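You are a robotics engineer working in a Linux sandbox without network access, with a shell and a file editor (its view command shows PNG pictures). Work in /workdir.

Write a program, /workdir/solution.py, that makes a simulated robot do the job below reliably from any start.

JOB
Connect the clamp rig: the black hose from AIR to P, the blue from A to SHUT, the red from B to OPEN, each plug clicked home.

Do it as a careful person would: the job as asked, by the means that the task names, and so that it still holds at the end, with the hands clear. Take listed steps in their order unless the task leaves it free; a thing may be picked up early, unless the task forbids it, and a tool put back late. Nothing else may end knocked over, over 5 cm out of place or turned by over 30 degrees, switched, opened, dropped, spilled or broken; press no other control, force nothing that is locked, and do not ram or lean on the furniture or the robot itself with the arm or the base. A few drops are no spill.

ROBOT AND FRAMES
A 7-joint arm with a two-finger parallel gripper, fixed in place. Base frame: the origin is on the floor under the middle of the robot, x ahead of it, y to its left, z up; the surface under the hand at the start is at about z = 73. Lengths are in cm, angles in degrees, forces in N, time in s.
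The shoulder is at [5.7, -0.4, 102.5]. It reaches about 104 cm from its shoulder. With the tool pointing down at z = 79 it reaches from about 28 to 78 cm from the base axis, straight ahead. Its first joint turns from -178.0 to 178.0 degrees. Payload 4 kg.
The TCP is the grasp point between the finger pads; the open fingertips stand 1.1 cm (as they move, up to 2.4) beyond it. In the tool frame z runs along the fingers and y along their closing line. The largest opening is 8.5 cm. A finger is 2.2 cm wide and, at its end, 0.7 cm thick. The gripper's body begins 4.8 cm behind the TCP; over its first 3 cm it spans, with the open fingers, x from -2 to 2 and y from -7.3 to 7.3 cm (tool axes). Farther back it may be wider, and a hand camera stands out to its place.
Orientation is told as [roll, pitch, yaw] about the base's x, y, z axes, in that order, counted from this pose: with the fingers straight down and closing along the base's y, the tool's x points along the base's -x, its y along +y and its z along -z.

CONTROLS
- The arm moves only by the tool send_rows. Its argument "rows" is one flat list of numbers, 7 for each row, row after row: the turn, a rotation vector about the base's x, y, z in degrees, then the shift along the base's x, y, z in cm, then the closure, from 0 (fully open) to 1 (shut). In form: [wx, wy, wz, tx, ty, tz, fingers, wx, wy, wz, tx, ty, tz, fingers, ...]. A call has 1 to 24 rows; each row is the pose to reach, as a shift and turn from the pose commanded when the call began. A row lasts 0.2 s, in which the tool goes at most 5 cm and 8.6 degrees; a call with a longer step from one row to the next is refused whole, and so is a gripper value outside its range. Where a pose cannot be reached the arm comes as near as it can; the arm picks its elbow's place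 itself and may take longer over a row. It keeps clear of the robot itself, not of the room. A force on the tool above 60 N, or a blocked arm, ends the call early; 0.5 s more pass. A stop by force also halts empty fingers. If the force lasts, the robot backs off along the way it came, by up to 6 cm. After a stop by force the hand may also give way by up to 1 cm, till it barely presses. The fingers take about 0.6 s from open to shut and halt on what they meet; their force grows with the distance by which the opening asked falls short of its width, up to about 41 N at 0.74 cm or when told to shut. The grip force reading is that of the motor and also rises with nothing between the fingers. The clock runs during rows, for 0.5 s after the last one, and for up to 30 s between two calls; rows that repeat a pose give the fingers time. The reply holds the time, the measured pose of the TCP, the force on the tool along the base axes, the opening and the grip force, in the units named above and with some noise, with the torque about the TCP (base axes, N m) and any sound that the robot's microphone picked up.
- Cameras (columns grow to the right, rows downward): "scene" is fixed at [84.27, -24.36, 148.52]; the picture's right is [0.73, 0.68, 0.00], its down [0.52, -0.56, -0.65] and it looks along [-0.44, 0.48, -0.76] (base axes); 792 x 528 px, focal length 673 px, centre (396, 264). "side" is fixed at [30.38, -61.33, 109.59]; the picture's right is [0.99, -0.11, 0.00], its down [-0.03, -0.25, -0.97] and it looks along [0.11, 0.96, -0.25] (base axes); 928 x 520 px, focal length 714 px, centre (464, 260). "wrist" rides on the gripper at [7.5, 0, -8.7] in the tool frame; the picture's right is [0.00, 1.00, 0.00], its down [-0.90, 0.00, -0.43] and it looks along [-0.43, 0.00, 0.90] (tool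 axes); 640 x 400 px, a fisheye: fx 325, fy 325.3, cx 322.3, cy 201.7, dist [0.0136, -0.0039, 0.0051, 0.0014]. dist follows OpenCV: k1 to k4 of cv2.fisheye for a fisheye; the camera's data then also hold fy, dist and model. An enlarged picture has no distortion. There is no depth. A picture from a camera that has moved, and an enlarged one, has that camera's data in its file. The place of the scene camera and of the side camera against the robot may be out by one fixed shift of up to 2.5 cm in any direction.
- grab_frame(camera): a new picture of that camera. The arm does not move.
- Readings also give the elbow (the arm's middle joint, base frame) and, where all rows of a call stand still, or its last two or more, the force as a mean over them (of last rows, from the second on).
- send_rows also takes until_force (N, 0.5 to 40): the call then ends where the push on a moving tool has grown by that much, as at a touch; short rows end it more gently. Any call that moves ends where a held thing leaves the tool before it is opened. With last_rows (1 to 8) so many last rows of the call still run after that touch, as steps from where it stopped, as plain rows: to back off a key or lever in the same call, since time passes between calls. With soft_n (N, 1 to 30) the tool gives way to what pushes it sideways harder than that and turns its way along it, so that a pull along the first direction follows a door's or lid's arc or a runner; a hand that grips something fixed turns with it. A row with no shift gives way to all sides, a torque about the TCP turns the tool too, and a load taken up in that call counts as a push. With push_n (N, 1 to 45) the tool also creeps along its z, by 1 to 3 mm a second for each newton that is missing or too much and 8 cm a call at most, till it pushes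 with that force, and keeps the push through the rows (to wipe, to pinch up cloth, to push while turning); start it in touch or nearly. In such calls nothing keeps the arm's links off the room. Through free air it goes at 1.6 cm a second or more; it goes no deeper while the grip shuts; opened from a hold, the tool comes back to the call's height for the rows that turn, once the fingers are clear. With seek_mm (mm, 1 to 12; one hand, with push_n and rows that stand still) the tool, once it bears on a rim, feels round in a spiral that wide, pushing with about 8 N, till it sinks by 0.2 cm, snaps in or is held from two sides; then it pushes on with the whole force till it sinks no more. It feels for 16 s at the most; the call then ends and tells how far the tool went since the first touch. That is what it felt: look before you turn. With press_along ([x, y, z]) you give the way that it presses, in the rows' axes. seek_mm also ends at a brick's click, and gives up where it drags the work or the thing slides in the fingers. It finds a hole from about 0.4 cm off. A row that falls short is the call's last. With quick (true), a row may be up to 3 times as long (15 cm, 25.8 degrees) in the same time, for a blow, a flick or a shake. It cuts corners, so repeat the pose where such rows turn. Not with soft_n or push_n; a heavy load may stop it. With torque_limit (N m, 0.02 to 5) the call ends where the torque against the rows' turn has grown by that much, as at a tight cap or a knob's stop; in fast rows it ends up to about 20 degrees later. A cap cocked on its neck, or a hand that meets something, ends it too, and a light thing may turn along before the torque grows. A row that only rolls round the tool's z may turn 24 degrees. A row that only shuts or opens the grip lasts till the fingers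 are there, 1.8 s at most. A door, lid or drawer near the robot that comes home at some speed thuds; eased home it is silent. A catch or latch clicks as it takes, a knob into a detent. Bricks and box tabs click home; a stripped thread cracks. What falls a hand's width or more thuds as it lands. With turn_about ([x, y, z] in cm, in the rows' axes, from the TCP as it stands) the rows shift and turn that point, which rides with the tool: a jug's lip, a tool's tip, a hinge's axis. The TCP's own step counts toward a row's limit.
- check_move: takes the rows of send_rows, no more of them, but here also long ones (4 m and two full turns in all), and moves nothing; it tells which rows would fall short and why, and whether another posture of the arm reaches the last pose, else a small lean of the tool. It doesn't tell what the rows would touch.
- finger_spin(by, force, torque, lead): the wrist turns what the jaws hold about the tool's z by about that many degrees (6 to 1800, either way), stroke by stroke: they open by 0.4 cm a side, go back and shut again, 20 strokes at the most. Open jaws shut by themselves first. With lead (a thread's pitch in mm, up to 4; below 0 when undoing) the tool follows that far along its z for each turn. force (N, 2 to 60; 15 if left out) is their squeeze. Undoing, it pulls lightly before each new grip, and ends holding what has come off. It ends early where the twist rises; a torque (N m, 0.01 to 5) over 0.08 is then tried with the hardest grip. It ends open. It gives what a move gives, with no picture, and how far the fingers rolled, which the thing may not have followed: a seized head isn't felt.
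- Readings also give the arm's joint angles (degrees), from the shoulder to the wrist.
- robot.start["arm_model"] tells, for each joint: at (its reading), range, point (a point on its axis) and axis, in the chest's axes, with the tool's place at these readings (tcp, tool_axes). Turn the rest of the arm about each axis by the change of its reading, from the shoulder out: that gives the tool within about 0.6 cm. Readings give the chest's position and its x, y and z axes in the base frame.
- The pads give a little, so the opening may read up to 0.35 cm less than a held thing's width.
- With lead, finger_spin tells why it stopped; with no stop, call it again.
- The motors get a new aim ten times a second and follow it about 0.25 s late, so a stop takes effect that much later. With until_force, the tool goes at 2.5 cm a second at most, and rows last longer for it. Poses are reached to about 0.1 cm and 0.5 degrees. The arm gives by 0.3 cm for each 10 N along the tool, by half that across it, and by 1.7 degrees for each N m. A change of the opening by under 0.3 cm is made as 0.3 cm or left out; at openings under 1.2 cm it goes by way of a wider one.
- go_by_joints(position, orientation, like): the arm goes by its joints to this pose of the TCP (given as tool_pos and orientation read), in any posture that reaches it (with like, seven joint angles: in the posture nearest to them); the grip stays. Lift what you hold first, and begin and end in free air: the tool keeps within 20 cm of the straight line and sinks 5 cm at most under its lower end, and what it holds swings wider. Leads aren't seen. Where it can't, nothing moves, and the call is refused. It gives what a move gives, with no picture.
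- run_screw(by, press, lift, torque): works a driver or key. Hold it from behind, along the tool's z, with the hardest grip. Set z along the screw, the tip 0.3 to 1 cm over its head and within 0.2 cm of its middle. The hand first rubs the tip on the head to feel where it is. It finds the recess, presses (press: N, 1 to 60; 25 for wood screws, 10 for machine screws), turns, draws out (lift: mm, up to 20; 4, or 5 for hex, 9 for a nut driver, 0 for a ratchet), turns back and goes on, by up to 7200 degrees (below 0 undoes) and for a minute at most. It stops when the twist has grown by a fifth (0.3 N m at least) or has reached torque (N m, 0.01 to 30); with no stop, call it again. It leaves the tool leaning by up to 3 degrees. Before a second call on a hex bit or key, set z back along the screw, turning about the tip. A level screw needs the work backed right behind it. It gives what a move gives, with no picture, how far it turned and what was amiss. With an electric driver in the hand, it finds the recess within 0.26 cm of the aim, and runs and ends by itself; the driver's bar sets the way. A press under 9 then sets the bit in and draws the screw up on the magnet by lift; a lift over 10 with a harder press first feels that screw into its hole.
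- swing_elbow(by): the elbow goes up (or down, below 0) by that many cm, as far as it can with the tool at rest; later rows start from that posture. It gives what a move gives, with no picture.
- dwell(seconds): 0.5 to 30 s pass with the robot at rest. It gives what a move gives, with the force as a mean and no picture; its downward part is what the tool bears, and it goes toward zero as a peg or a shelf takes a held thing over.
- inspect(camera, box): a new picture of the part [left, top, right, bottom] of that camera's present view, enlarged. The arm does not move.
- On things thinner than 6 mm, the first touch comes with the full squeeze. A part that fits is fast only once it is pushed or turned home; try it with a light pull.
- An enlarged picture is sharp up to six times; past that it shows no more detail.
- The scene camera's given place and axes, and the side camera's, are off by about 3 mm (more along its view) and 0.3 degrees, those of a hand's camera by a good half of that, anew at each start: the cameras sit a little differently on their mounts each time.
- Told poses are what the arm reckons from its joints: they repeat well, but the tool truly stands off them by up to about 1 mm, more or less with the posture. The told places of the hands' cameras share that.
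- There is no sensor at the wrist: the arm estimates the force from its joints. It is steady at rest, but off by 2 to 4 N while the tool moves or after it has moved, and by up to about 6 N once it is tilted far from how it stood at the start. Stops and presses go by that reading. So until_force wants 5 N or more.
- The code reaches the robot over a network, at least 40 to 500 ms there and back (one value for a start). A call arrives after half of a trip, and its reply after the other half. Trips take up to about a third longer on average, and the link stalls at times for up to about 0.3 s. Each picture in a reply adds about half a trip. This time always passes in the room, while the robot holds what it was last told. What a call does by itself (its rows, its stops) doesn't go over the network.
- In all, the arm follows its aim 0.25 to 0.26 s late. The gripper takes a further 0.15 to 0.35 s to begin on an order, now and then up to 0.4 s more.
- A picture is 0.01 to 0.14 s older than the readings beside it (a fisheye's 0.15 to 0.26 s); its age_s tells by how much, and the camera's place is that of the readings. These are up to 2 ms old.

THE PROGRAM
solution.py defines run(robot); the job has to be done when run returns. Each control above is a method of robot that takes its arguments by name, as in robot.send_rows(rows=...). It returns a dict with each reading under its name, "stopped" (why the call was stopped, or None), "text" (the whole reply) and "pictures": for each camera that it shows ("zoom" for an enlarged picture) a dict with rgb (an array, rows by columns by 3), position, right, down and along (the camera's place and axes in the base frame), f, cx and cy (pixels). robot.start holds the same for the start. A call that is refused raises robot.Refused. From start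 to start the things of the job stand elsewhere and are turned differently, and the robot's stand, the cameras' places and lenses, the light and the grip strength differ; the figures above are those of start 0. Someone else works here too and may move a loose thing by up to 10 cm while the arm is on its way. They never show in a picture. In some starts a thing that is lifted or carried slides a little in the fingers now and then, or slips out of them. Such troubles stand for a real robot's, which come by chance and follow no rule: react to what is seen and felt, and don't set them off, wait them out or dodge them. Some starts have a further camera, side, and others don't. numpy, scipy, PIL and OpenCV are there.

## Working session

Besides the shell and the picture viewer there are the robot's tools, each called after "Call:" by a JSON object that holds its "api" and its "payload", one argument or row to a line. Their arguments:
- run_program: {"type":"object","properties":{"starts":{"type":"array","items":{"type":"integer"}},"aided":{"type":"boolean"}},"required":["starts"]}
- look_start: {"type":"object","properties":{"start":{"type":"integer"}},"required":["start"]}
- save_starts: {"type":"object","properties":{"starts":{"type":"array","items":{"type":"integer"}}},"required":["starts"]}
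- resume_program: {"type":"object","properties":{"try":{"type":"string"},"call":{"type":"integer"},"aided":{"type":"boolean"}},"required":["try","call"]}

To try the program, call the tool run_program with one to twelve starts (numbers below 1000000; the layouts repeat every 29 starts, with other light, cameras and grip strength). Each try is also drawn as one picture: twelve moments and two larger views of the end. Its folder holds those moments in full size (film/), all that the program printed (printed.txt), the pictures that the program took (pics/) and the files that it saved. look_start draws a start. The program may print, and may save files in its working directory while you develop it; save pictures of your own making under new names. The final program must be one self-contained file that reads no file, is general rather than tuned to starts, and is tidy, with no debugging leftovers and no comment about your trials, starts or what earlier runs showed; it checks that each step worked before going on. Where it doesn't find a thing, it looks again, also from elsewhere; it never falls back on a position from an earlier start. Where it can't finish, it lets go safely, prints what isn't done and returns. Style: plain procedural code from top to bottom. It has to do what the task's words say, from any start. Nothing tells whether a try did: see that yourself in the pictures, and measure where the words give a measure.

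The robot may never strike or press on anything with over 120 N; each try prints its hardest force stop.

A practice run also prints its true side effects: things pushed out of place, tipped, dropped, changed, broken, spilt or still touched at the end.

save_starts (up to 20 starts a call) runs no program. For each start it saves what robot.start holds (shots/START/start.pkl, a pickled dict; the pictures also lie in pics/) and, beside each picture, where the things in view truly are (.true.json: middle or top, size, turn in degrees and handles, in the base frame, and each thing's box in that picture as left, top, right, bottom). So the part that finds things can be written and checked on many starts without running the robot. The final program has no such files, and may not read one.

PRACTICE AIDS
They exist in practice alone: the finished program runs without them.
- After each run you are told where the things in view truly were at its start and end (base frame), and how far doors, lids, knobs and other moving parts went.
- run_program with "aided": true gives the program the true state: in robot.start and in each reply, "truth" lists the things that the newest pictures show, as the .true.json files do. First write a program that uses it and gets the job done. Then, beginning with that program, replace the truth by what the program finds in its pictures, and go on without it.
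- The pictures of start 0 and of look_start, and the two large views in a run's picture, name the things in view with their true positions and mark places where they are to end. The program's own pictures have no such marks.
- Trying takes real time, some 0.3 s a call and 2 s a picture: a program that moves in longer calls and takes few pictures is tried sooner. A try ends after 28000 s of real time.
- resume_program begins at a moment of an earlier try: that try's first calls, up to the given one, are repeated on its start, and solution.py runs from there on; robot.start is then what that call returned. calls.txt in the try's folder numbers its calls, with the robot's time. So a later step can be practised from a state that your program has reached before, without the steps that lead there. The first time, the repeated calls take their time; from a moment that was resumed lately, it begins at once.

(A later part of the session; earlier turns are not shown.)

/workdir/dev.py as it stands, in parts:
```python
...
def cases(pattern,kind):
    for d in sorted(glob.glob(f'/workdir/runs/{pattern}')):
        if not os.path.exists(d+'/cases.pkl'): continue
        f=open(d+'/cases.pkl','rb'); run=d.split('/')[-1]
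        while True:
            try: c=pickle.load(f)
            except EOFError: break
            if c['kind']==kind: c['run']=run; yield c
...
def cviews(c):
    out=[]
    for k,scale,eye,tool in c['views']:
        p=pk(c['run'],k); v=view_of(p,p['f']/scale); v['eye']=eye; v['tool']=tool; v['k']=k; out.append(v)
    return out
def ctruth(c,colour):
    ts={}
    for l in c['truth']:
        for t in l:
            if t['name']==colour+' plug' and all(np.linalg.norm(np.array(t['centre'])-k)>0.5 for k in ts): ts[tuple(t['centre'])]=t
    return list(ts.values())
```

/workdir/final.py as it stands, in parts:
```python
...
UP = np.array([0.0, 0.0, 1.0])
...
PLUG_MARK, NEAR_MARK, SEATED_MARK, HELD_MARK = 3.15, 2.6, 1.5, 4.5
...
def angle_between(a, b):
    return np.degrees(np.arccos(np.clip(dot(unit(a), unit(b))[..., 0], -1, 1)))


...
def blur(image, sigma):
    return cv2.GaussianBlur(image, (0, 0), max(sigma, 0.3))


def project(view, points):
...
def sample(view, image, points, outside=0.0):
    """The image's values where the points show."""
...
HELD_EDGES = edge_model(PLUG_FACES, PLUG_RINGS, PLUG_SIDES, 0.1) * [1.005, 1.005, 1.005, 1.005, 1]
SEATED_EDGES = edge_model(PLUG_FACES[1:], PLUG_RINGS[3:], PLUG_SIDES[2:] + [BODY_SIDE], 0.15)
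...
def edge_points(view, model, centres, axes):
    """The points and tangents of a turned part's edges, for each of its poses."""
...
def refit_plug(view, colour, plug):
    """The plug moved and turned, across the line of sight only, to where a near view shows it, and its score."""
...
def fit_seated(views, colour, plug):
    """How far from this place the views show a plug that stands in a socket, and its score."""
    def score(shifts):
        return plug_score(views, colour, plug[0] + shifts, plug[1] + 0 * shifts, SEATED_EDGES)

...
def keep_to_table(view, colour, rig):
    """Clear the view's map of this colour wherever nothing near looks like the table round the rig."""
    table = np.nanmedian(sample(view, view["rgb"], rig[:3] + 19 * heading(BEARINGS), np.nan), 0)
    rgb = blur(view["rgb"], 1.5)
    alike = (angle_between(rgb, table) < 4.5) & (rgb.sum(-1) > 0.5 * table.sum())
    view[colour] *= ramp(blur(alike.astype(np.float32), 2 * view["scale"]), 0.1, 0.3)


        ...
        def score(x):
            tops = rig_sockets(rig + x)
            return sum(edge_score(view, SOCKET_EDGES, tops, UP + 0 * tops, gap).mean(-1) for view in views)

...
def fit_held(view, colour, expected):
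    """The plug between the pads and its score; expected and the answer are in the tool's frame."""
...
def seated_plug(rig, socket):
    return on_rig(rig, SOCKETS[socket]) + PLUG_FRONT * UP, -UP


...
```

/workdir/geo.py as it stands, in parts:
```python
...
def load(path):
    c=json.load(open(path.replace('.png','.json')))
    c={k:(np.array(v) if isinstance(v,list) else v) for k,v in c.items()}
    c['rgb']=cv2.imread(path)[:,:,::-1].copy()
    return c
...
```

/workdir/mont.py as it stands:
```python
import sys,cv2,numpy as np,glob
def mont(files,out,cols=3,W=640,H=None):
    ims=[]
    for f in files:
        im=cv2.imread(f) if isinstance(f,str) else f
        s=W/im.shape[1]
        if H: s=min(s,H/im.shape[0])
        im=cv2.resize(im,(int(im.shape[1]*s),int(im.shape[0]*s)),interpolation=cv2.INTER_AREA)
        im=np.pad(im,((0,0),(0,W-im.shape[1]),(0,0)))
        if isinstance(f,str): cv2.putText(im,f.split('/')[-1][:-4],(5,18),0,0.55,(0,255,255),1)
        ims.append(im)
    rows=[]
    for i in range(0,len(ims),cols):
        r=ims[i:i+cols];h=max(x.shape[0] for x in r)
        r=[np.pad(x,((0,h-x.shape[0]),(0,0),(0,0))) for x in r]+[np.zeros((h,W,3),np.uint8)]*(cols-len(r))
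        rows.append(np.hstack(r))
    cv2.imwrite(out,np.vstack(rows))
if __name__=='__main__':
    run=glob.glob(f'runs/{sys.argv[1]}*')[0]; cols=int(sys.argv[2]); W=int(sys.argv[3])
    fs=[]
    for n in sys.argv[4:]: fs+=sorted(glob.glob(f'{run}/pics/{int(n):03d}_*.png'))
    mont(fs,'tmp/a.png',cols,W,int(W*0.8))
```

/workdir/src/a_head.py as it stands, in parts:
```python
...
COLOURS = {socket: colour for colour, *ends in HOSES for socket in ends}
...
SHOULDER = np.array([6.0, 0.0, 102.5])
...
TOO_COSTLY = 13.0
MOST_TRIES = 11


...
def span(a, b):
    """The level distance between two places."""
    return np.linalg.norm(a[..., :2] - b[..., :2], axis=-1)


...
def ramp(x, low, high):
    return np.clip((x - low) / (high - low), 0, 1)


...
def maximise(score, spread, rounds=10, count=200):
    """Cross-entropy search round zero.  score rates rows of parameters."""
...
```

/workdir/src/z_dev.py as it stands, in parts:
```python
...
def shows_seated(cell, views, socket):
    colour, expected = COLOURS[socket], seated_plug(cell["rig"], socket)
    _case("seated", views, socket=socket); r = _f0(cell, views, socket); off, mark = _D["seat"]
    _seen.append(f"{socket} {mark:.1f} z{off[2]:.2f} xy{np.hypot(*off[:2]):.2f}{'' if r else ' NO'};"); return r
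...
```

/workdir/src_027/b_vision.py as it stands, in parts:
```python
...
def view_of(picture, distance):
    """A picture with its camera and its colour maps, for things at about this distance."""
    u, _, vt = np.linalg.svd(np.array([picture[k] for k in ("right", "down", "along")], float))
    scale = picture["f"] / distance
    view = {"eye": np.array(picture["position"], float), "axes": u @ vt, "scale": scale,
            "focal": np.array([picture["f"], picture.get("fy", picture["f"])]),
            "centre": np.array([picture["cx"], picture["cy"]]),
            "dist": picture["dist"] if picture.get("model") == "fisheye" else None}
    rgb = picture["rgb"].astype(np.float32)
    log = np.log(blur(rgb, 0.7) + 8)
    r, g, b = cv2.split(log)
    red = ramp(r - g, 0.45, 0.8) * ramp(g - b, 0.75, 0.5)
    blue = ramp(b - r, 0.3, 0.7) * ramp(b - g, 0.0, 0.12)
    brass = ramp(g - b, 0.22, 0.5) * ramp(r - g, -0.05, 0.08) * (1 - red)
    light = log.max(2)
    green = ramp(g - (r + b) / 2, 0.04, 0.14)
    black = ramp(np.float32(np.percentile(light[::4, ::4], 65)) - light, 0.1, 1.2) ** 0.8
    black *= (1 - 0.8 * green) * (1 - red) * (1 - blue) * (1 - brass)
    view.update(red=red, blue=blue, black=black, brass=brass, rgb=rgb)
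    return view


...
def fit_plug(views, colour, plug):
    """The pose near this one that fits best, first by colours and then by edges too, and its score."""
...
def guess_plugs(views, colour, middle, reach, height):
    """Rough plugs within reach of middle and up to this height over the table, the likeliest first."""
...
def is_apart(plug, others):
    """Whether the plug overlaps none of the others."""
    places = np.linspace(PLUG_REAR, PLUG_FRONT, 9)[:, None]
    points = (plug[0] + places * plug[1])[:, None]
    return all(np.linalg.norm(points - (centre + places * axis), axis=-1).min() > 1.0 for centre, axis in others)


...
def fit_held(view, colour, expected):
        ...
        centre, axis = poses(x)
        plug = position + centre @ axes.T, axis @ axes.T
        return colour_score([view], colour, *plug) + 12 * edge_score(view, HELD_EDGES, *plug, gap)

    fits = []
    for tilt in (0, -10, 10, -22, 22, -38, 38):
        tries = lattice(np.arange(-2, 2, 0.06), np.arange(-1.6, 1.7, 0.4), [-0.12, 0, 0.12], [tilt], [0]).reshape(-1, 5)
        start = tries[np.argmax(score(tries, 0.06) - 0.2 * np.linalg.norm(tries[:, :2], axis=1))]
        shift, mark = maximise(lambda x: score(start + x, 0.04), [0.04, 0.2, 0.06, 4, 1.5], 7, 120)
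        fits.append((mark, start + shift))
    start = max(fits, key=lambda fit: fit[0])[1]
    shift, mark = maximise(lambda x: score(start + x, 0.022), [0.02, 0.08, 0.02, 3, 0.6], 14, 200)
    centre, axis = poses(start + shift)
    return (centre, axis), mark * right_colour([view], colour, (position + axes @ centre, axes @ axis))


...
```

View /workdir/tmp/a.png

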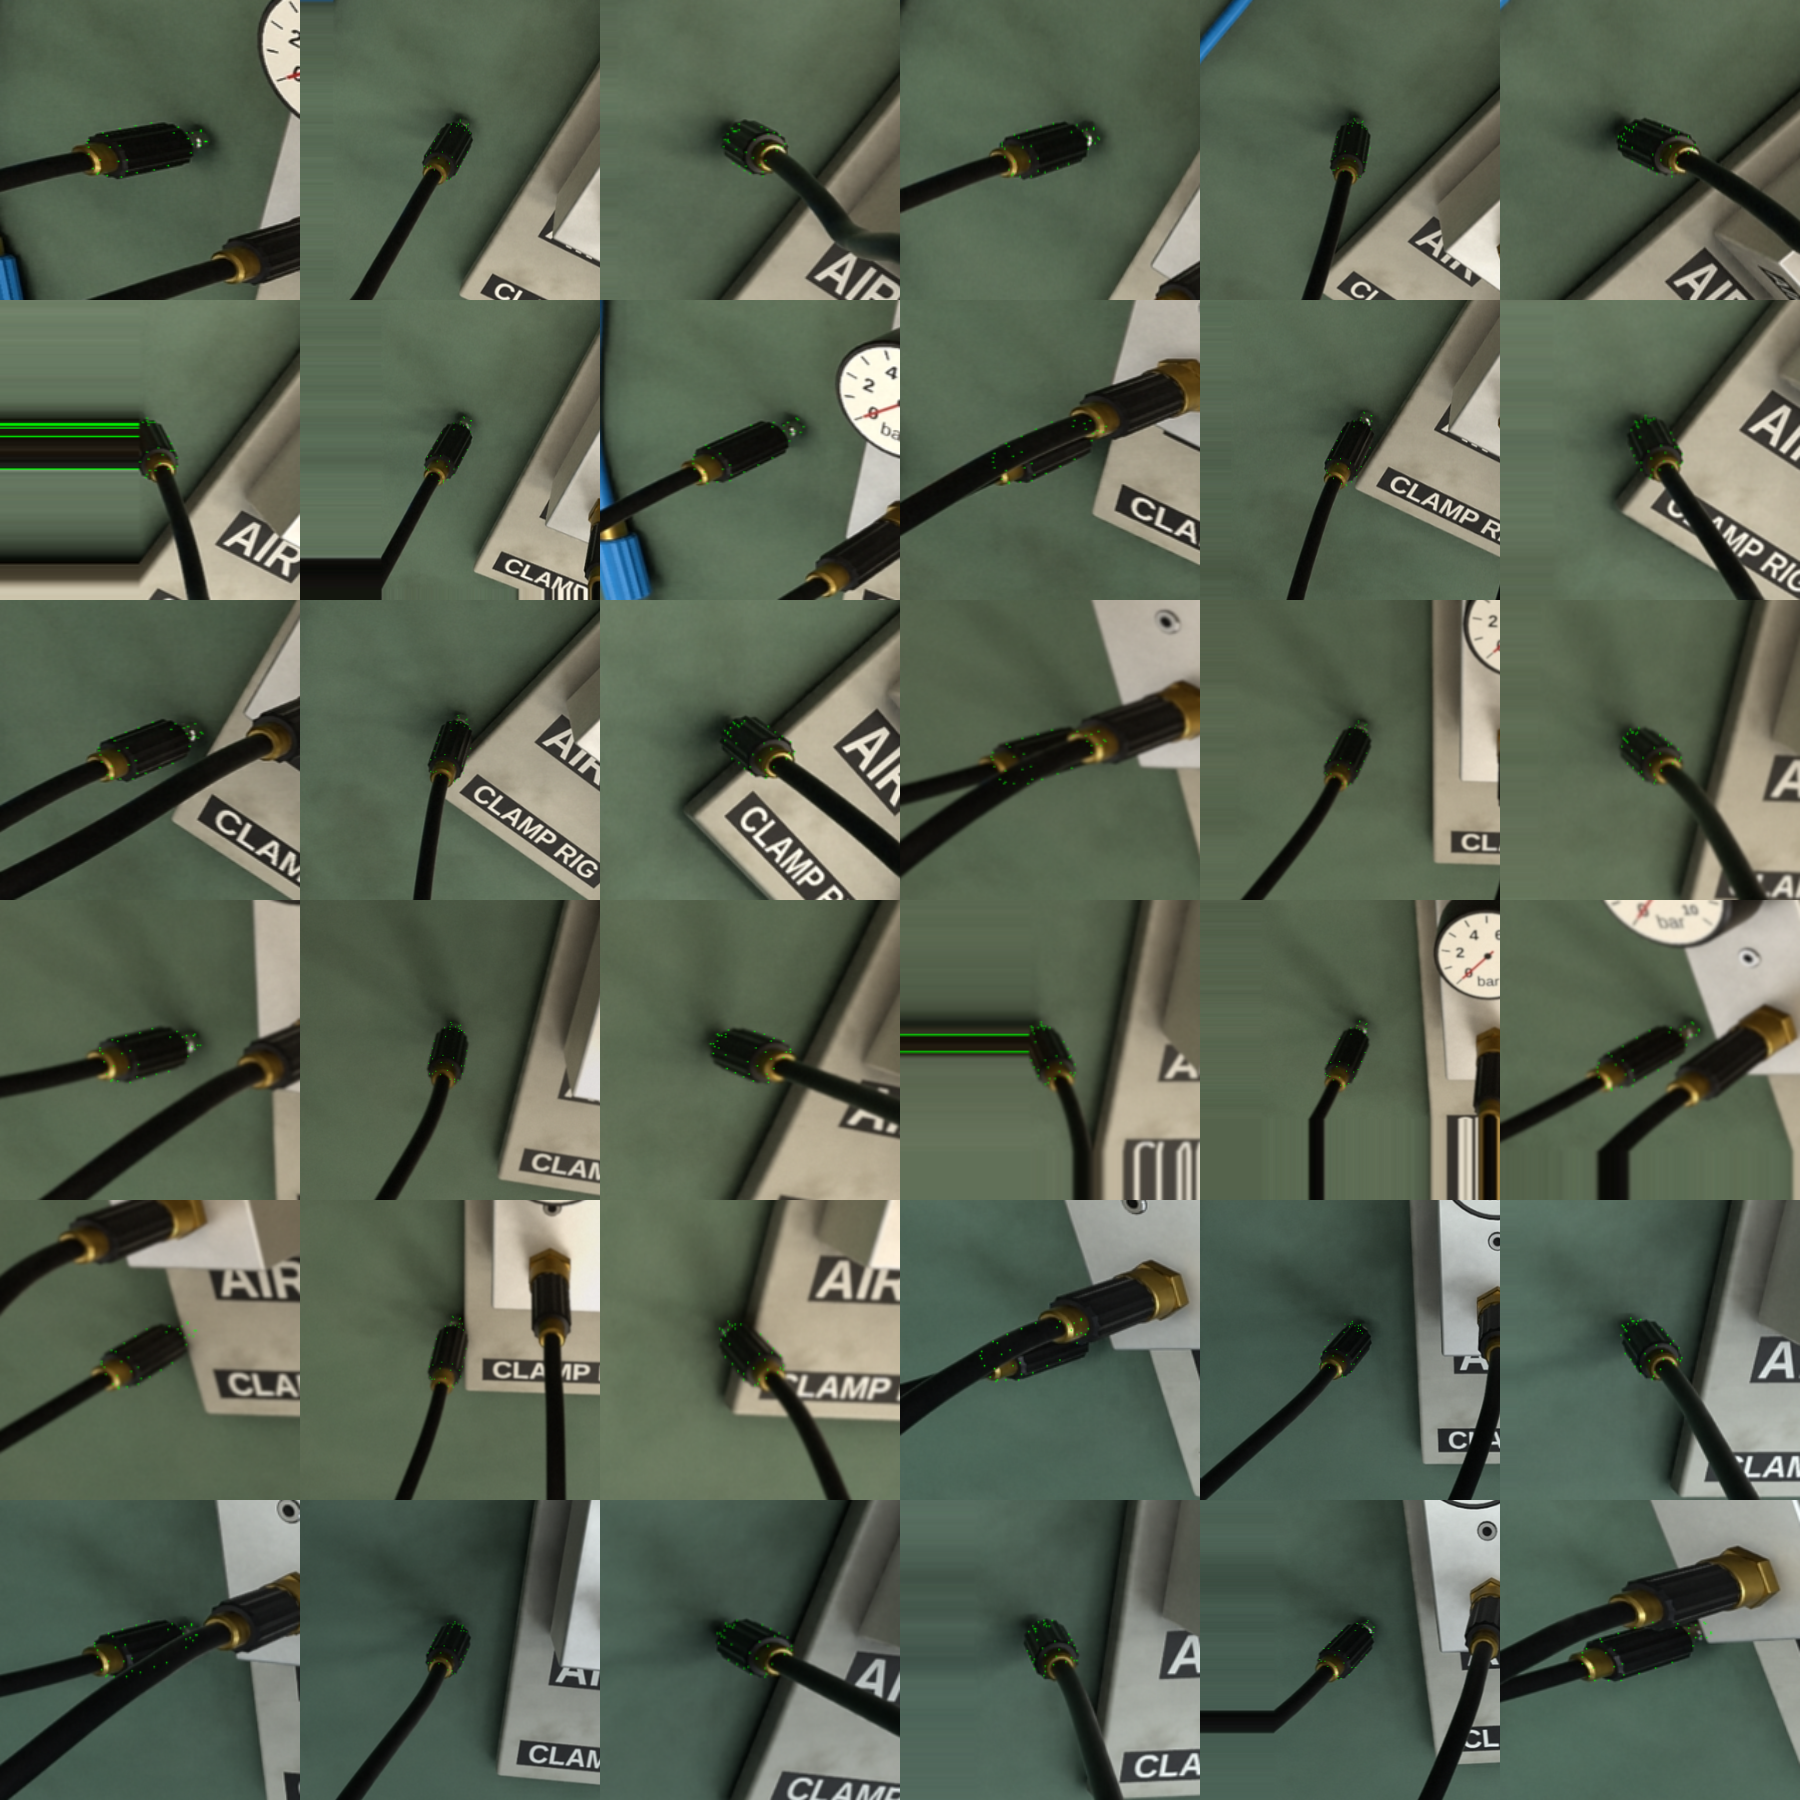

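```bash
cd /workdir; cat > t53.py <<'E'
from dev import *
rows=[]
for spec in sys.argv[1:]:
  run,ks=spec.split(':'); ks=list(map(int,ks.split(',')))
  for c in cases(run,'find'):
    if c['views'][-1][0] not in ks: continue
    vs=cviews(c); col=c['colour']; middle,reach,known=c['args'][:3]
    ts=[t for t in ctruth(c,col) if all(np.linalg.norm(np.array(t['centre'])-k[0])>1 for k in known)]
    t=np.array(ts[0]['centre'])
    for v in vs[1:]:
        log=np.log(blur(v['rgb'],0.7)+8); r,g,b=cv2.split(log); light=log.max(2); dark=np.percentile(light[::4,::4],65)-light
        q=project(v,t); s=int(v['scale']*8); cut=lambda im:cv2.resize(cv2.getRectSubPix(im.astype(np.float32),(s,s),(float(q[0]),float(q[1]))),(200,200))
        g3=lambda im:np.dstack([cut(im)]*3).clip(0,1)*255
        print(run,v['k'],sample(v,v['rgb'],t[None]).round(),sample(v,dark,t[None]).round(2),sample(v,g-(r+b)/2,t[None]).round(2),np.median(v['rgb'].reshape(-1,3),0))
        rows.append(np.hstack([(cut(v['rgb'][...,::-1])*2).clip(0,255),g3(dark/2),g3((g-(r+b)/2)/0.4),g3(v['black'])]).astype(np.uint8))
while len(rows)%2: rows.append(rows[0]*0)
cv2.imwrite('tmp/a.png',np.vstack([np.hstack(rows[i:i+2]) for i in range(0,len(rows),2)]))
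E
python3 t53.py 029_start225:32,13 029_start227:32,13 029_start224:38,13; cat t21.py par.sh
```

```text
029_start225 12 [[ 31. 101. 156.]] [-0.35] [0.3] [83. 99. 79.]
029_start225 13 [[ 29. 109. 170.]] [-0.42] [0.35] [ 88. 105.  82.]
029_start225 31 [[13. 14. 11.]] [1.73] [0.13] [ 91. 106.  85.]
029_start225 32 [[43. 40. 36.]] [0.9] [0.02] [ 96. 111.  89.]
029_start227 12 [[39. 38. 36.]] [0.74] [0.01] [72. 83. 64.]
029_start227 13 [[65. 61. 55.]] [0.45] [0.02] [83. 96. 74.]
029_start227 31 [[ 9. 12.  7.]] [1.84] [0.21] [ 94. 106.  83.]
029_start227 32 [[16. 16. 11.]] [1.59] [0.12] [ 98. 107.  83.]
029_start224 12 [[59. 63. 68.]] [0.33] [-0.01] [68. 89. 78.]
029_start224 13 [[65. 67. 71.]] [0.42] [-0.] [76. 99. 87.]
029_start224 37 [[17. 18. 18.]] [1.36] [0.] [67. 87. 76.]
029_start224 38 [[ 7. 10. 10.]] [1.73] [0.09] [76. 96. 84.]
from dev import *
import dev
pat=sys.argv[1]; part=int(sys.argv[2]); tot=[0,0,0]
for n,c in enumerate(cases(pat,'find')):
    if n%2!=part: continue
    vs=cviews(c); col=c['colour']; middle,reach,known=c['args'][:3]
    ts=[t for t in ctruth(c,col) if span(np.array(t['centre']),middle)<reach+1 and all(np.linalg.norm(np.array(t['centre'])-k[0])>1 for k in known)]
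    ms=[]; f0=dev.fit_plug
    def fp(*a):
        r=f0(*a); ms.append(r); return r
    dev.fit_plug=fp; t0=time.time()
    found=dev.find_plugs(vs,col,middle,reach,known,*([c['rig']] if len(sys.argv)>3 else [])); dev.fit_plug=f0
    err=lambda p,t:np.linalg.norm(p[0]+0.25*p[1]-t['centre']-np.array([.1,.15,0]))+abs(angle_between(p[1],-UP)-t.get('tilt',0))/25
    miss=[t for t in ts if not any(err(p,t)<0.8 for p in found)]; false=[p for p in found if not any(err(p,t)<0.8 for t in ts)]
    tot[0]+=len(ts); tot[1]+=len(miss); tot[2]+=len(false)
    if miss or false: print(c['run'],'p',vs[0]['k'],col,'known',len(known),'MISS',[(t['centre'],t.get('tilt')) for t in miss],'FALSE',[(desc(p),round(float([m for q,m in ms if q is p][0]),1)) for p in false],f'{time.time()-t0:.1f}s')
print(tot)
#!/bin/bash
export OMP_NUM_THREADS=1 OPENBLAS_NUM_THREADS=1
s=$1; p=$2; shift 2
python3 $s "$p" 0 "$@" > tmp/o1 2>&1 & python3 $s "$p" 1 "$@" > tmp/o2 2>&1; wait; cat tmp/o1 tmp/o2 | sort
```

View /workdir/tmp/a.png

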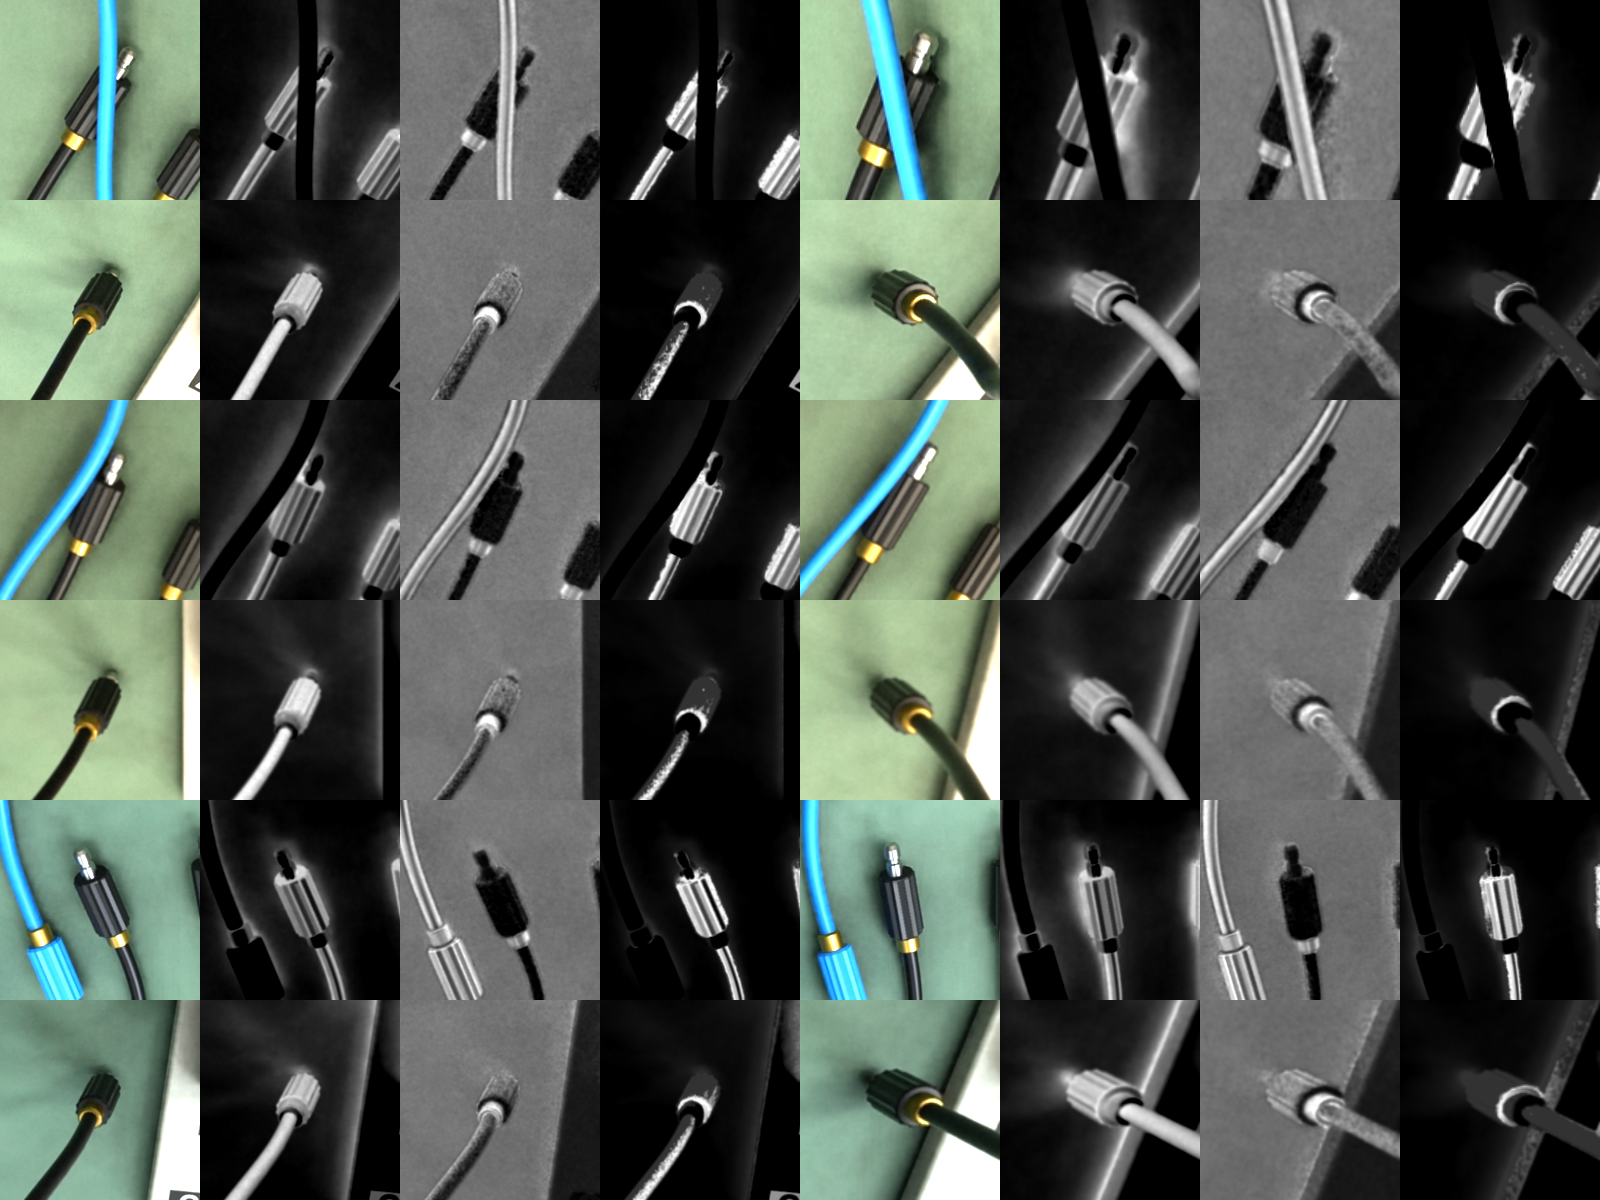

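```bash
cd /workdir; python3 - <<'E'
def sub(f,a,b):
    s=open(f).read(); assert s.count(a)==1,(f,a,s.count(a)); open(f,'w').write(s.replace(a,b))
sub('src/b_vision.py','''    light = log.max(2)
    green = ramp(g - (r + b) / 2, 0.04, 0.14)
    black = ramp(np.float32(np.percentile(light[::4, ::4], 65)) - light, 0.1, 1.2) ** 0.8
    black *= (1 - 0.8 * green) * (1 - red) * (1 - blue) * (1 - brass)
''','''    dark = np.float32(np.percentile(log[::4, ::4].max(2), 65)) - log.max(2)
    shadow = ramp(g - (r + b) / 2, 0.04, 0.14) * ramp(dark, *DK)
    black = ramp(dark, 0.1, 1.2) ** 0.8 * (1 - 0.8 * shadow) * (1 - red) * (1 - blue) * (1 - brass)
''')
sub('src/a_head.py','MOST_TRIES = 11','MOST_TRIES = 11\nDK = (1.4, 0.9)')
E
cat > t54.py <<'E'
from dev import *
import dev
part=int(sys.argv[2]); V=eval(sys.argv[3]); out=[]
allc=[c for pat in sys.argv[1].split(',') for c in cases(pat,'find') if c['colour']=='black']
seen=set()
for n,c in enumerate(allc):
    if n%2!=part: continue
    middle,reach,known=c['args'][:3]; col='black'
    ts=[t for t in ctruth(c,col) if span(np.array(t['centre']),middle)<reach+1 and all(np.linalg.norm(np.array(t['centre'])-k[0])>1 for k in known)]
    res=[]
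    for v in V:
        dev.DK=v; vs=dev.cviews(c)
        gs=[p for p in guess_plugs(vs,col,middle,reach,13) if is_apart(p,known)]
        res.append([(p,float(m)) for p,m in (fit_plug(vs,col,p) for p in gs[:12])])
    out.append(dict(run=c['run'],k=c['views'][-1][0],known=known,ts=ts,res=res,rig=c['rig']))
pickle.dump(out,open(f'tmp/f{part}.pkl','wb'))
E
ls -d runs/02[0-9]_* | wc -l; time timeout 570 ./par.sh t54.py "027_start21[3-9],027_start22*,029_*" "[(9,8),(1.6,1.1),(1.4,0.9),(1.2,0.8)]"
```

```text
56
real	3m23.137s
user	6m35.515s
sys	0m4.166s
```

```bash
cd /workdir; cat > t55.py <<'E'
from dev import *
out=pickle.load(open('tmp/f0.pkl','rb'))+pickle.load(open('tmp/f1.pkl','rb'))
def err(p,t): return np.linalg.norm(p[0]+0.25*p[1]-t['centre']),abs(angle_between(p[1],-UP)-t.get('tilt',0))
for v in range(len(out[0]['res'])):
    true={0:[],1:[]}; false=[]; miss=[]
    for o in out:
        fits=sorted(o['res'][v],key=lambda f:-f[1]); kept=[]
        for p,m in fits:
            if is_apart(p,o['known']+[k[0] for k in kept]): kept.append((p,m))
        for t in o['ts']:
            g=[(m,*err(p,t)) for p,m in kept if err(p,t)[0]+err(p,t)[1]/25<0.9]
            true[int(t.get('tilt',0)<45)].append(g[0] if g else (0,np.nan,np.nan))
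            if not g or g[0][0]<PLUG_MARK: miss.append((o['run'][4:],o['k'],round(g[0][0],2) if g else 0))
        for i,(p,m) in enumerate(kept):
            if not any(err(p,t)[0]+err(p,t)[1]/25<0.9 for t in o['ts']): false.append((round(m,2),o['run'][4:],o['k'],i))
    print('V',v)
    for s in (0,1):
        a=np.array(true[s]); print('  standing' if s else '  lying',len(a),'marks pct',np.percentile(a[:,0],[0,5,10,25,50]).round(2),'pos',np.nanmean(a[:,1]).round(3),np.nanmax(a[:,1]).round(2),'tilt',np.nanmean(a[:,2]).round(2),np.nanmax(a[:,2]).round(1))
    print('  miss',miss); print('  false',sorted(false)[::-1][:8])
E
python3 t55.py
```

```text
V 0
  lying 42 marks pct [2.76 3.56 3.63 3.8  4.05] pos 0.106 0.21 tilt 0.65 3.3
  standing 32 marks pct [0.88 1.36 1.42 2.02 3.56] pos 0.15 0.42 tilt 0.86 4.4
  miss [('start224', 38, 2.39), ('start225', 38, 0.88), ('start225', 59, 2.71), ('start225', 65, 2.02), ('start225', 79, 3.08), ('start227', 38, 1.38), ('start227', 65, 2.01), ('start231', 23, 2.76), ('start224', 32, 2.89), ('start225', 32, 1.72), ('start225', 62, 1.36), ('start227', 32, 1.74), ('start227', 50, 1.36), ('start227', 62, 2.01)]
  false [(3.14, 'start227', 59, 0), (2.89, 'start229', 32, 1), (2.88, 'start225', 38, 0), (2.76, 'start225', 41, 0), (2.68, 'start230', 32, 1), (2.56, 'start225', 68, 0), (2.41, 'start231', 13, 2), (2.31, 'start214', 24, 1)]
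V 1
  lying 42 marks pct [2.88 3.57 3.64 3.81 4.07] pos 0.106 0.28 tilt 0.67 2.5
  standing 32 marks pct [3.16 3.26 3.5  3.78 3.92] pos 0.149 0.42 tilt 0.92 2.9
  miss [('start231', 23, 2.88)]
  false [(3.78, 'start227', 59, 0), (2.97, 'start229', 32, 1), (2.91, 'start225', 38, 1), (2.89, 'start227', 50, 1), (2.89, 'start225', 41, 0), (2.87, 'start230', 32, 1), (2.86, 'start227', 38, 1), (2.78, 'start229', 32, 2)]
V 2
  lying 42 marks pct [2.9  3.56 3.65 3.81 4.08] pos 0.12 0.34 tilt 0.75 3.9
  standing 32 marks pct [3.18 3.36 3.55 3.83 3.97] pos 0.146 0.42 tilt 0.93 4.3
  miss [('start231', 23, 2.9)]
  false [(3.85, 'start227', 59, 0), (2.99, 'start229', 32, 1), (2.93, 'start227', 50, 1), (2.92, 'start225', 38, 1), (2.9, 'start227', 38, 1), (2.88, 'start230', 32, 1), (2.88, 'start225', 41, 0), (2.79, 'start229', 32, 2)]
V 3
  lying 42 marks pct [2.93 3.54 3.63 3.81 4.08] pos 0.113 0.27 tilt 0.99 6.7
  standing 32 marks pct [3.17 3.4  3.56 3.86 4.  ] pos 0.145 0.42 tilt 0.84 4.5
  miss [('start231', 23, 2.93)]
  false [(3.87, 'start227', 59, 0), (3.0, 'start229', 32, 1), (2.94, 'start227', 50, 1), (2.93, 'start225', 38, 1), (2.91, 'start227', 38, 1), (2.91, 'start225', 38, 2), (2.89, 'start225', 41, 0), (2.87, 'start230', 32, 1)]
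```

```bash
cd /workdir; sed -i 's/^DK = .*/DK = (1.6, 1.1)/' src/a_head.py; cat > t56.py <<'E'
from dev import *
import dev
part=int(sys.argv[2]); V=[(9,8),(1.6,1.1)]; out=[]; n=0
for kind in ('near','held','seated','wide'):
  for c in [c for pat in sys.argv[1].split(',') for c in cases(pat,kind)]:
    col=c.get('colour') or COLOURS[c['socket']]
    if col!='black': continue
    n+=1
    if n%2!=part or (kind=='seated' and n%6>1): continue
    res=[]
    for v in V:
        dev.DK=v; vs=dev.cviews(c)
        if kind=='near':
            p,m=refit_plug(vs[0],col,c['plug']); ts=ctruth(c,col); t=min(ts,key=lambda t:np.linalg.norm(p[0]-t['centre']))
            res.append((m,np.linalg.norm(p[0]+0.25*p[1]-t['centre'])))
        if kind=='held':
            p,m=fit_held(vs[0],col,c['expected']); res.append((m,np.linalg.norm(p[0]+2.5*p[1]-c['found'][0][0]-2.5*c['found'][0][1])))
        if kind=='seated':
            o,m=fit_seated(vs,col,seated_plug(c['rig'],c['socket'])); res.append((m,o[2]))
        if kind=='wide':
            for w in vs: keep_to_table(w,col,c['rig'])
            gs=guess_plugs(vs,col,c['middle'],64,2.5); ts=ctruth(c,col); tried=[]
            for g,_ in gs:
                if 20<span(g,SHOULDER)<80 and all(span(g,o)>8 for o in tried): tried.append(g)
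            res.append((next((i for i,g in enumerate(tried) if any(span(g,np.array(t['centre']))<8 for t in ts)),9),0))
    out.append((kind,c['run'],c['views'][0][0],res))
pickle.dump(out,open(f'tmp/g{part}.pkl','wb'))
E
time timeout 570 ./par.sh t56.py "027_start21[3-9],027_start22*,029_*"; python3 - <<'E'
import pickle,numpy as np
np.set_printoptions(suppress=True,precision=2,linewidth=200)
out=pickle.load(open('/workdir/tmp/g0.pkl','rb'))+pickle.load(open('/workdir/tmp/g1.pkl','rb'))
for kind in ('near','held','seated','wide'):
    a=np.array([o[3] for o in out if o[0]==kind],float); print(kind,len(a))
    for v in (0,1): print('  ',np.percentile(a[:,v,0],[0,5,25,50,100]),np.percentile(a[:,v,1],[0,5,50,95,100]),a[:,v,1].mean().round(3))
    if kind=='wide': print([(o[1],o[2],o[3]) for o in out if o[0]==kind and (o[3][0][0] or o[3][1][0])])
E
```

```text
near 50
   [3.42 3.86 4.04 4.26 5.35] [0.03 0.04 0.11 0.19 0.21] 0.109
   [3.86 3.88 4.17 4.49 5.48] [0.03 0.04 0.11 0.19 0.2 ] 0.109
held 96
   [6.26 6.63 7.42 7.91 9.66] [0. 0. 0. 0. 0.] 0.0
   [5.55 6.75 7.53 8.03 9.77] [0.   0.   0.   0.01 2.84] 0.032
seated 98
   [3.28 3.83 4.26 4.58 5.3 ] [-0.1  -0.06  0.05  0.22  0.4 ] 0.059
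   [3.34 3.87 4.31 4.67 5.35] [-0.1  -0.05  0.05  0.22  0.41] 0.059
wide 27
   [0. 0. 0. 0. 4.] [0. 0. 0. 0. 0.] 0.0
   [0. 0. 0. 0. 9.] [0. 0. 0. 0. 0.] 0.0
[('027_start222', 8, [(1, 0), (1, 0)]), ('029_start225', 45, [(4, 0), (9, 0)])]
real	1m48.725s
user	3m26.589s
sys	0m7.072s
```

```bash
cd /workdir; python3 - <<'E'
from dev import *
import dev
out=pickle.load(open('/workdir/tmp/g0.pkl','rb'))+pickle.load(open('/workdir/tmp/g1.pkl','rb'))
bad=[o for o in out if o[0]=='held' and o[3][1][1]>0.03]; print(bad); rows=[]
for o in bad:
    c=[c for c in cases(o[1],'held') if c['views'][0][0]==o[2]][0]; row=[]
    for dk in [(9,8),(1.6,1.1)]:
        dev.DK=dk; v=dev.cviews(c)[0]; p,m=fit_held(v,'black',c['expected']); P,R=v['tool']; print(c['expected'],p,m)
        im=v['rgb'][...,::-1].astype(np.uint8).copy()
        for q in project(v,edge_points(v,HELD_EDGES,P+R@p[0],R@p[1])[0]): cv2.circle(im,tuple(np.rint(q).astype(int).tolist()),1,(0,255,0),-1)
        row+=[cv2.resize(im,(450,450)),cv2.resize((np.dstack([v['black']]*3)*255).astype(np.uint8),(450,450))]
    rows.append(np.hstack(row))
cv2.imwrite('tmp/a.png',np.vstack(rows))
E
```

```text
[('held', '027_start223', 26, [(np.float64(6.574201737779788), np.float64(3.469446951953614e-18)), (np.float64(5.554182089935526), np.float64(2.8350900933716128))])]
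(array([-0.47289279,  0.        ,  1.92679766]), array([0.54463904, 0.        , 0.83867057])) (array([-0.58583398,  0.07352676,  2.03364917]), array([0.54555221, 0.0083785 , 0.83803495])) 6.574201737779788
(array([-0.47289279,  0.        ,  1.92679766]), array([0.54463904, 0.        , 0.83867057])) (array([0.08941198, 0.15552655, 1.32565103]), array([0.9719274 , 0.05175829, 0.22951735])) 5.554182089935526
```

View /workdir/tmp/a.png

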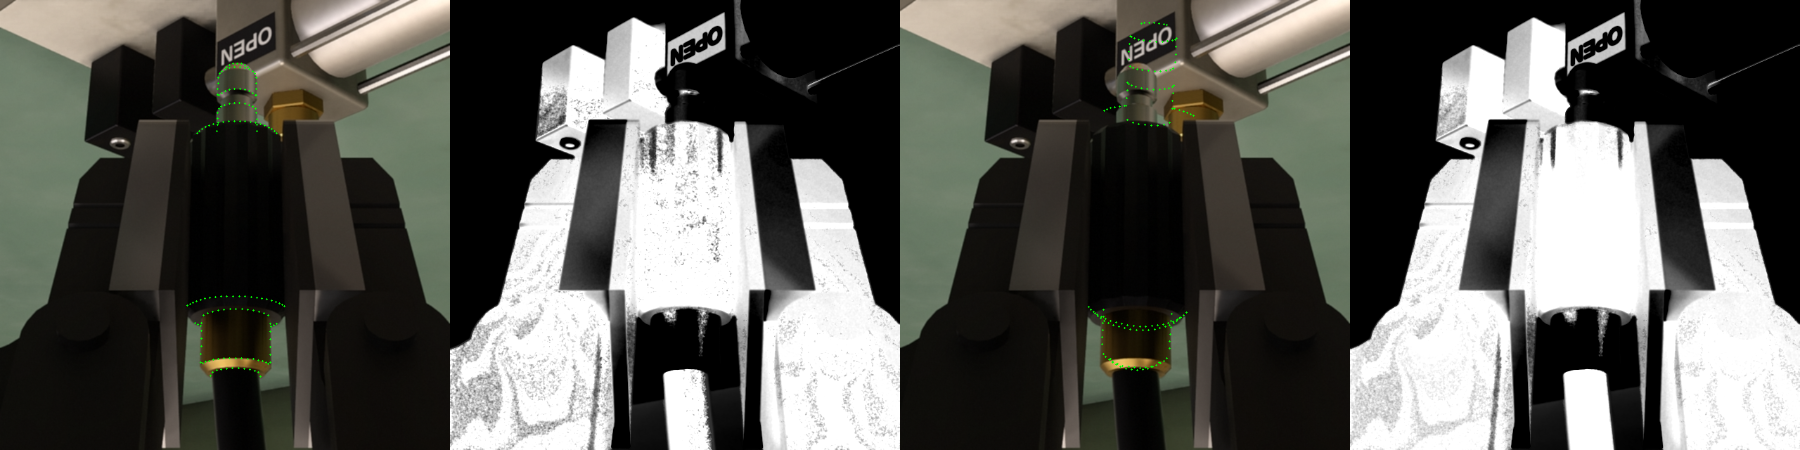

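```bash
cd /workdir; cat > t57.py <<'E'
from dev import *
import dev
c=[c for c in cases('027_start223','held') if c['views'][0][0]==26][0]
m0=dev.maximise
for dk in [(9,8),(1.6,1.1)]:
    dev.DK=dk; v=dev.cviews(c)[0]
    def mx(score,spread,*a):
        r=m0(score,spread,*a); st=[x.cell_contents for x in score.__closure__ if isinstance(x.cell_contents,np.ndarray)][0]; print(st.round(2),(st+r[0]).round(2),round(float(r[1]),2)); return r
    dev.maximise=mx; fit_held(v,'black',c['expected']); print()
E
python3 t57.py
```

```text
[-0.02 -0.    0.    0.    0.  ] [0.01 0.51 0.06 3.7  0.29] 6.61
[ -0.08  -0.4    0.12 -10.     0.  ] [-0.02  0.04  0.05  0.34  0.88] 6.49
[ 0.04  0.8   0.   10.    0.  ] [0.01 0.55 0.07 4.31 0.54] 6.58
[ -0.02  -1.6    0.   -22.     0.  ] [ 0.01 -1.8  -0.02 -4.19  0.57] 5.47
[ 0.04  0.8   0.12 22.    0.  ] [ 0.07  0.65  0.08 26.85  3.18] 6.42
[ -0.38  -0.4    0.   -38.     0.  ] [ -0.24   0.37   0.02 -21.46  -6.94] 4.3
[ 0.1   0.4   0.12 38.    0.  ] [ 0.12  0.19  0.08 43.58  3.23] 6.59
[0.01 0.51 0.06 3.7  0.29] [-0.01  0.16  0.06  0.06  0.48] 6.57

[-0.02 -0.    0.    0.    0.  ] [-0.01  0.19  0.06  1.05  0.76] 6.6
[ -0.08  -0.4    0.12 -10.     0.  ] [-0.02  0.04  0.05  0.34  0.88] 6.52
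[ 0.04  0.8   0.   10.    0.  ] [0.01 0.55 0.07 4.31 0.54] 6.6
[ -0.02  -1.6    0.   -22.     0.  ] [ 0.02 -1.8  -0.03 -4.79  0.86] 5.6
[ 0.04  0.8   0.12 22.    0.  ] [ 0.07  0.76  0.06 24.73  1.16] 6.44
[ -0.38  -0.4    0.   -38.     0.  ] [ -0.27   0.31   0.02 -24.27  -7.53] 4.23
[ 0.1   0.4   0.12 38.    0.  ] [ 0.12  0.23  0.08 42.5   3.44] 6.63
[ 0.12  0.23  0.08 42.5   3.44] [ 0.13  0.14  0.09 43.71  2.97] 5.55
```

```bash
cd /workdir; python3 - <<'E'
def sub(f,a,b):
    s=open(f).read(); assert s.count(a)==1,(f,a,s.count(a)); open(f,'w').write(s.replace(a,b))
sub('src/b_vision.py','''        shift, mark = maximise(lambda x: score(start + x, 0.04), [0.04, 0.2, 0.06, 4, 1.5], 7, 120)
        fits.append((mark, start + shift))
''','''        for gap, rounds in ((0.04, 6), (0.022, 4)):
            shift, mark = maximise(lambda x: score(start + x, gap), gap * np.array([1, 5, 1.5, 100, 40]), rounds, 120)
            start = start + shift
        fits.append((mark - abs(start[3]) / 100, start))
''')
sub('src/b_vision.py','ramp(dark, *DK)','ramp(dark, 1.6, 1.1)')
sub('src/a_head.py','\nDK = (1.6, 1.1)','')
E
cat > t58.py <<'E'
from dev import *
part=int(sys.argv[2]); out=[]
for n,c in enumerate([c for pat in sys.argv[1].split(',') for c in cases(pat,'held')]):
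    if n%2!=part: continue
    v=cviews(c)[0]; t0=time.process_time(); p,m=fit_held(v,c['colour'],c['expected']); dt=time.process_time()-t0
    q,m0=c['found']; d=np.linalg.norm(p[0]+2.5*p[1]-q[0]-2.5*q[1]); out.append((d,m-m0,dt,m))
    if d>0.05 or m<5.5: print(c['run'],v['k'],c['colour'],round(d,2),round(float(m),2),round(float(m0),2),round(float(angle_between(p[1],q[1])),1))
print(np.percentile(out,[0,5,50,95,100],axis=0).round(2).tolist())
E
time timeout 570 ./par.sh t58.py "024_*,025_*,027_*,029_*"
```

```text
[[0.0, -0.0, 0.61, 6.54], [0.0, -0.0, 0.65, 7.36], [0.0, 0.0, 0.69, 8.71], [0.0, 0.16, 0.74, 9.89], [0.03, 0.25, 0.82, 10.65]]
[[0.0, -0.0, 0.63, 6.34], [0.0, -0.0, 0.65, 7.27], [0.0, 0.0, 0.69, 8.76], [0.0, 0.15, 0.76, 9.95], [0.01, 0.29, 0.82, 10.9]]
real	3m2.505s
user	5m32.571s
sys	0m24.233s
```

```bash
cd /workdir; for f in $(grep -l "HEARD.*pop" runs/0[012]*/log.txt | grep -v "02[89]_"); do echo "## $f"; awk '/HEARD.*pop/{print; n=2} n>0 && /check_rig/{print; n--}' $f | sed -e 's/check_rig (array([^)]*), /rig /' | cut -c1-260; done
```

```text
(no output)
```

```bash
cd /workdir; grep -h "HEARD" runs/0[012]*/log.txt | sed 's/.*HEARD//' | sort | uniq -c; grep -l "pop" runs/*/log.txt runs/*/printed.txt | head -30; ls -d runs/0[012]*/log.txt | wc -l
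```

```text
     30  pop
      1  pop, thud
      6  thud
      1  thud, thud
runs/028_start212/log.txt
runs/029_start224/log.txt
runs/029_start225/log.txt
runs/029_start226/log.txt
runs/029_start227/log.txt
runs/029_start228/log.txt
runs/029_start229/log.txt
runs/029_start230/log.txt
runs/029_start231/log.txt
runs/014_start1/printed.txt
85
```

```bash
cd /workdir; grep -n -B3 -A8 "pop" runs/014_start1/printed.txt | cut -c1-240 | head -60; grep -h "thud" runs/0[12]*/log.txt runs/01*/printed.txt | cut -c1-100 | head -20; grep -l thud runs/*/log.txt
```

```text
62-[267 p70 504s]   held [-0.4  -0.08  1.65] a39.5 s0.7 m9.9 [70.23 15.19 82.93] y41 t0 | true [70.3, 15.1, 83.0] y-28.0 t0
63-[267 p70 504s]   socket [69.99 15.21 79.58] [-0.26  0.   -0.02] loc [5.05 4.86 6.58] m0.70
64-[275 p70 513s]   push True [-1.3, 0.8, 2.0] [(0.38, 6.9), (0.61, 8.5), (0.66, 11.0), (0.74, 14.0), (0.83, 17.6), (1.24, 15.4), (1.24, 9.7)] [-3.8, 1.0, 9.7] q[ 26  68 -17  48  54  84  60]
65:[278 p70 518s] HEARD pop
66-[278 p70 518s] == connect OPEN True cpu 26
67-[285 p73 529s] check_rig (array([ 63.64,  18.01,  72.27, 292.98]), 0.62) A 3.5 z0.03 xy0.05; AIR 2.5 z0.24 xy0.61; B 4.1 z-0.04 xy0.00; OPEN 4.3 z0.07 xy0.07; P 3.7 z0.56 xy0.12; SHUT 4.6 z0.00 xy0.07;
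68-All six plugs are clicked home.
[147 p43 310s] HEARD thud
[148 p43 312s] HEARD thud, thud
[182 p53 389s] HEARD thud
[217 p63 470s] HEARD thud
[252 p73 554s] HEARD thud
[65 p21 122s] HEARD thud
[491 p132 904s] HEARD pop, thud
[42 p14 92s] HEARD thud
runs/015_start17/log.txt
runs/015_start22/log.txt
runs/029_start224/log.txt
runs/029_start227/log.txt
```

```bash
cd /workdir; cat > t59.py <<'E'
from dev import *
prev={}; rows=[]
for c in cases('029_start224','seated'):
    k=c['views'][0][0]; s=c['socket']
    if s in prev and k-prev[s]['views'][0][0] in (3,6) and k in (139,189):
        a,b=cviews(prev[s]),cviews(c); pl=seated_plug(c['rig'],s)
        print(s,k,[(o.round(2),round(float(m),2)) for o,m in (fit_seated(v,COLOURS[s],pl) for v in (a,b,a+b))])
        if s in ('OPEN','SHUT'):
          row=[]
          for v in a+b:
            im=v['rgb'][...,::-1].astype(np.uint8).copy()
            for q in project(v,edge_points(v,SEATED_EDGES,*pl)[0])[::2]: cv2.circle(im,tuple(np.rint(q).astype(int).tolist()),0,(0,255,0),-1)
            q=project(v,pl[0]); n=int(v['scale']*7); row.append(cv2.resize(cv2.getRectSubPix(im,(n,n),(float(q[0]),float(q[1]))),(300,300)))
          rows.append(np.hstack(row))
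    prev[s]=c
cv2.imwrite('tmp/a.png',np.vstack(rows))
E
python3 t59.py
```

```text
SHUT 139 [(array([ 0.06, -0.11,  0.21]), 4.5), (array([-0.02, -0.07,  0.05]), 4.58), (array([ 0.01, -0.09,  0.07]), 4.36)]
OPEN 139 [(array([-0.  , -0.13,  0.59]), 4.46), (array([-0.09, -0.1 ,  0.21]), 4.42), (array([-0.01, -0.17,  0.45]), 4.14)]
B 139 [(array([ 0.45,  0.29, -0.72]), 0.0), (array([-0.29, -0.02, -0.09]), 0.0), (array([ 0.23,  0.09, -1.48]), 0.0)]
SHUT 189 [(array([-0.07, -0.13,  0.5 ]), 3.92), (array([-0.04, -0.1 ,  0.03]), 4.31), (array([-0.05, -0.07,  0.12]), 4.04)]
```

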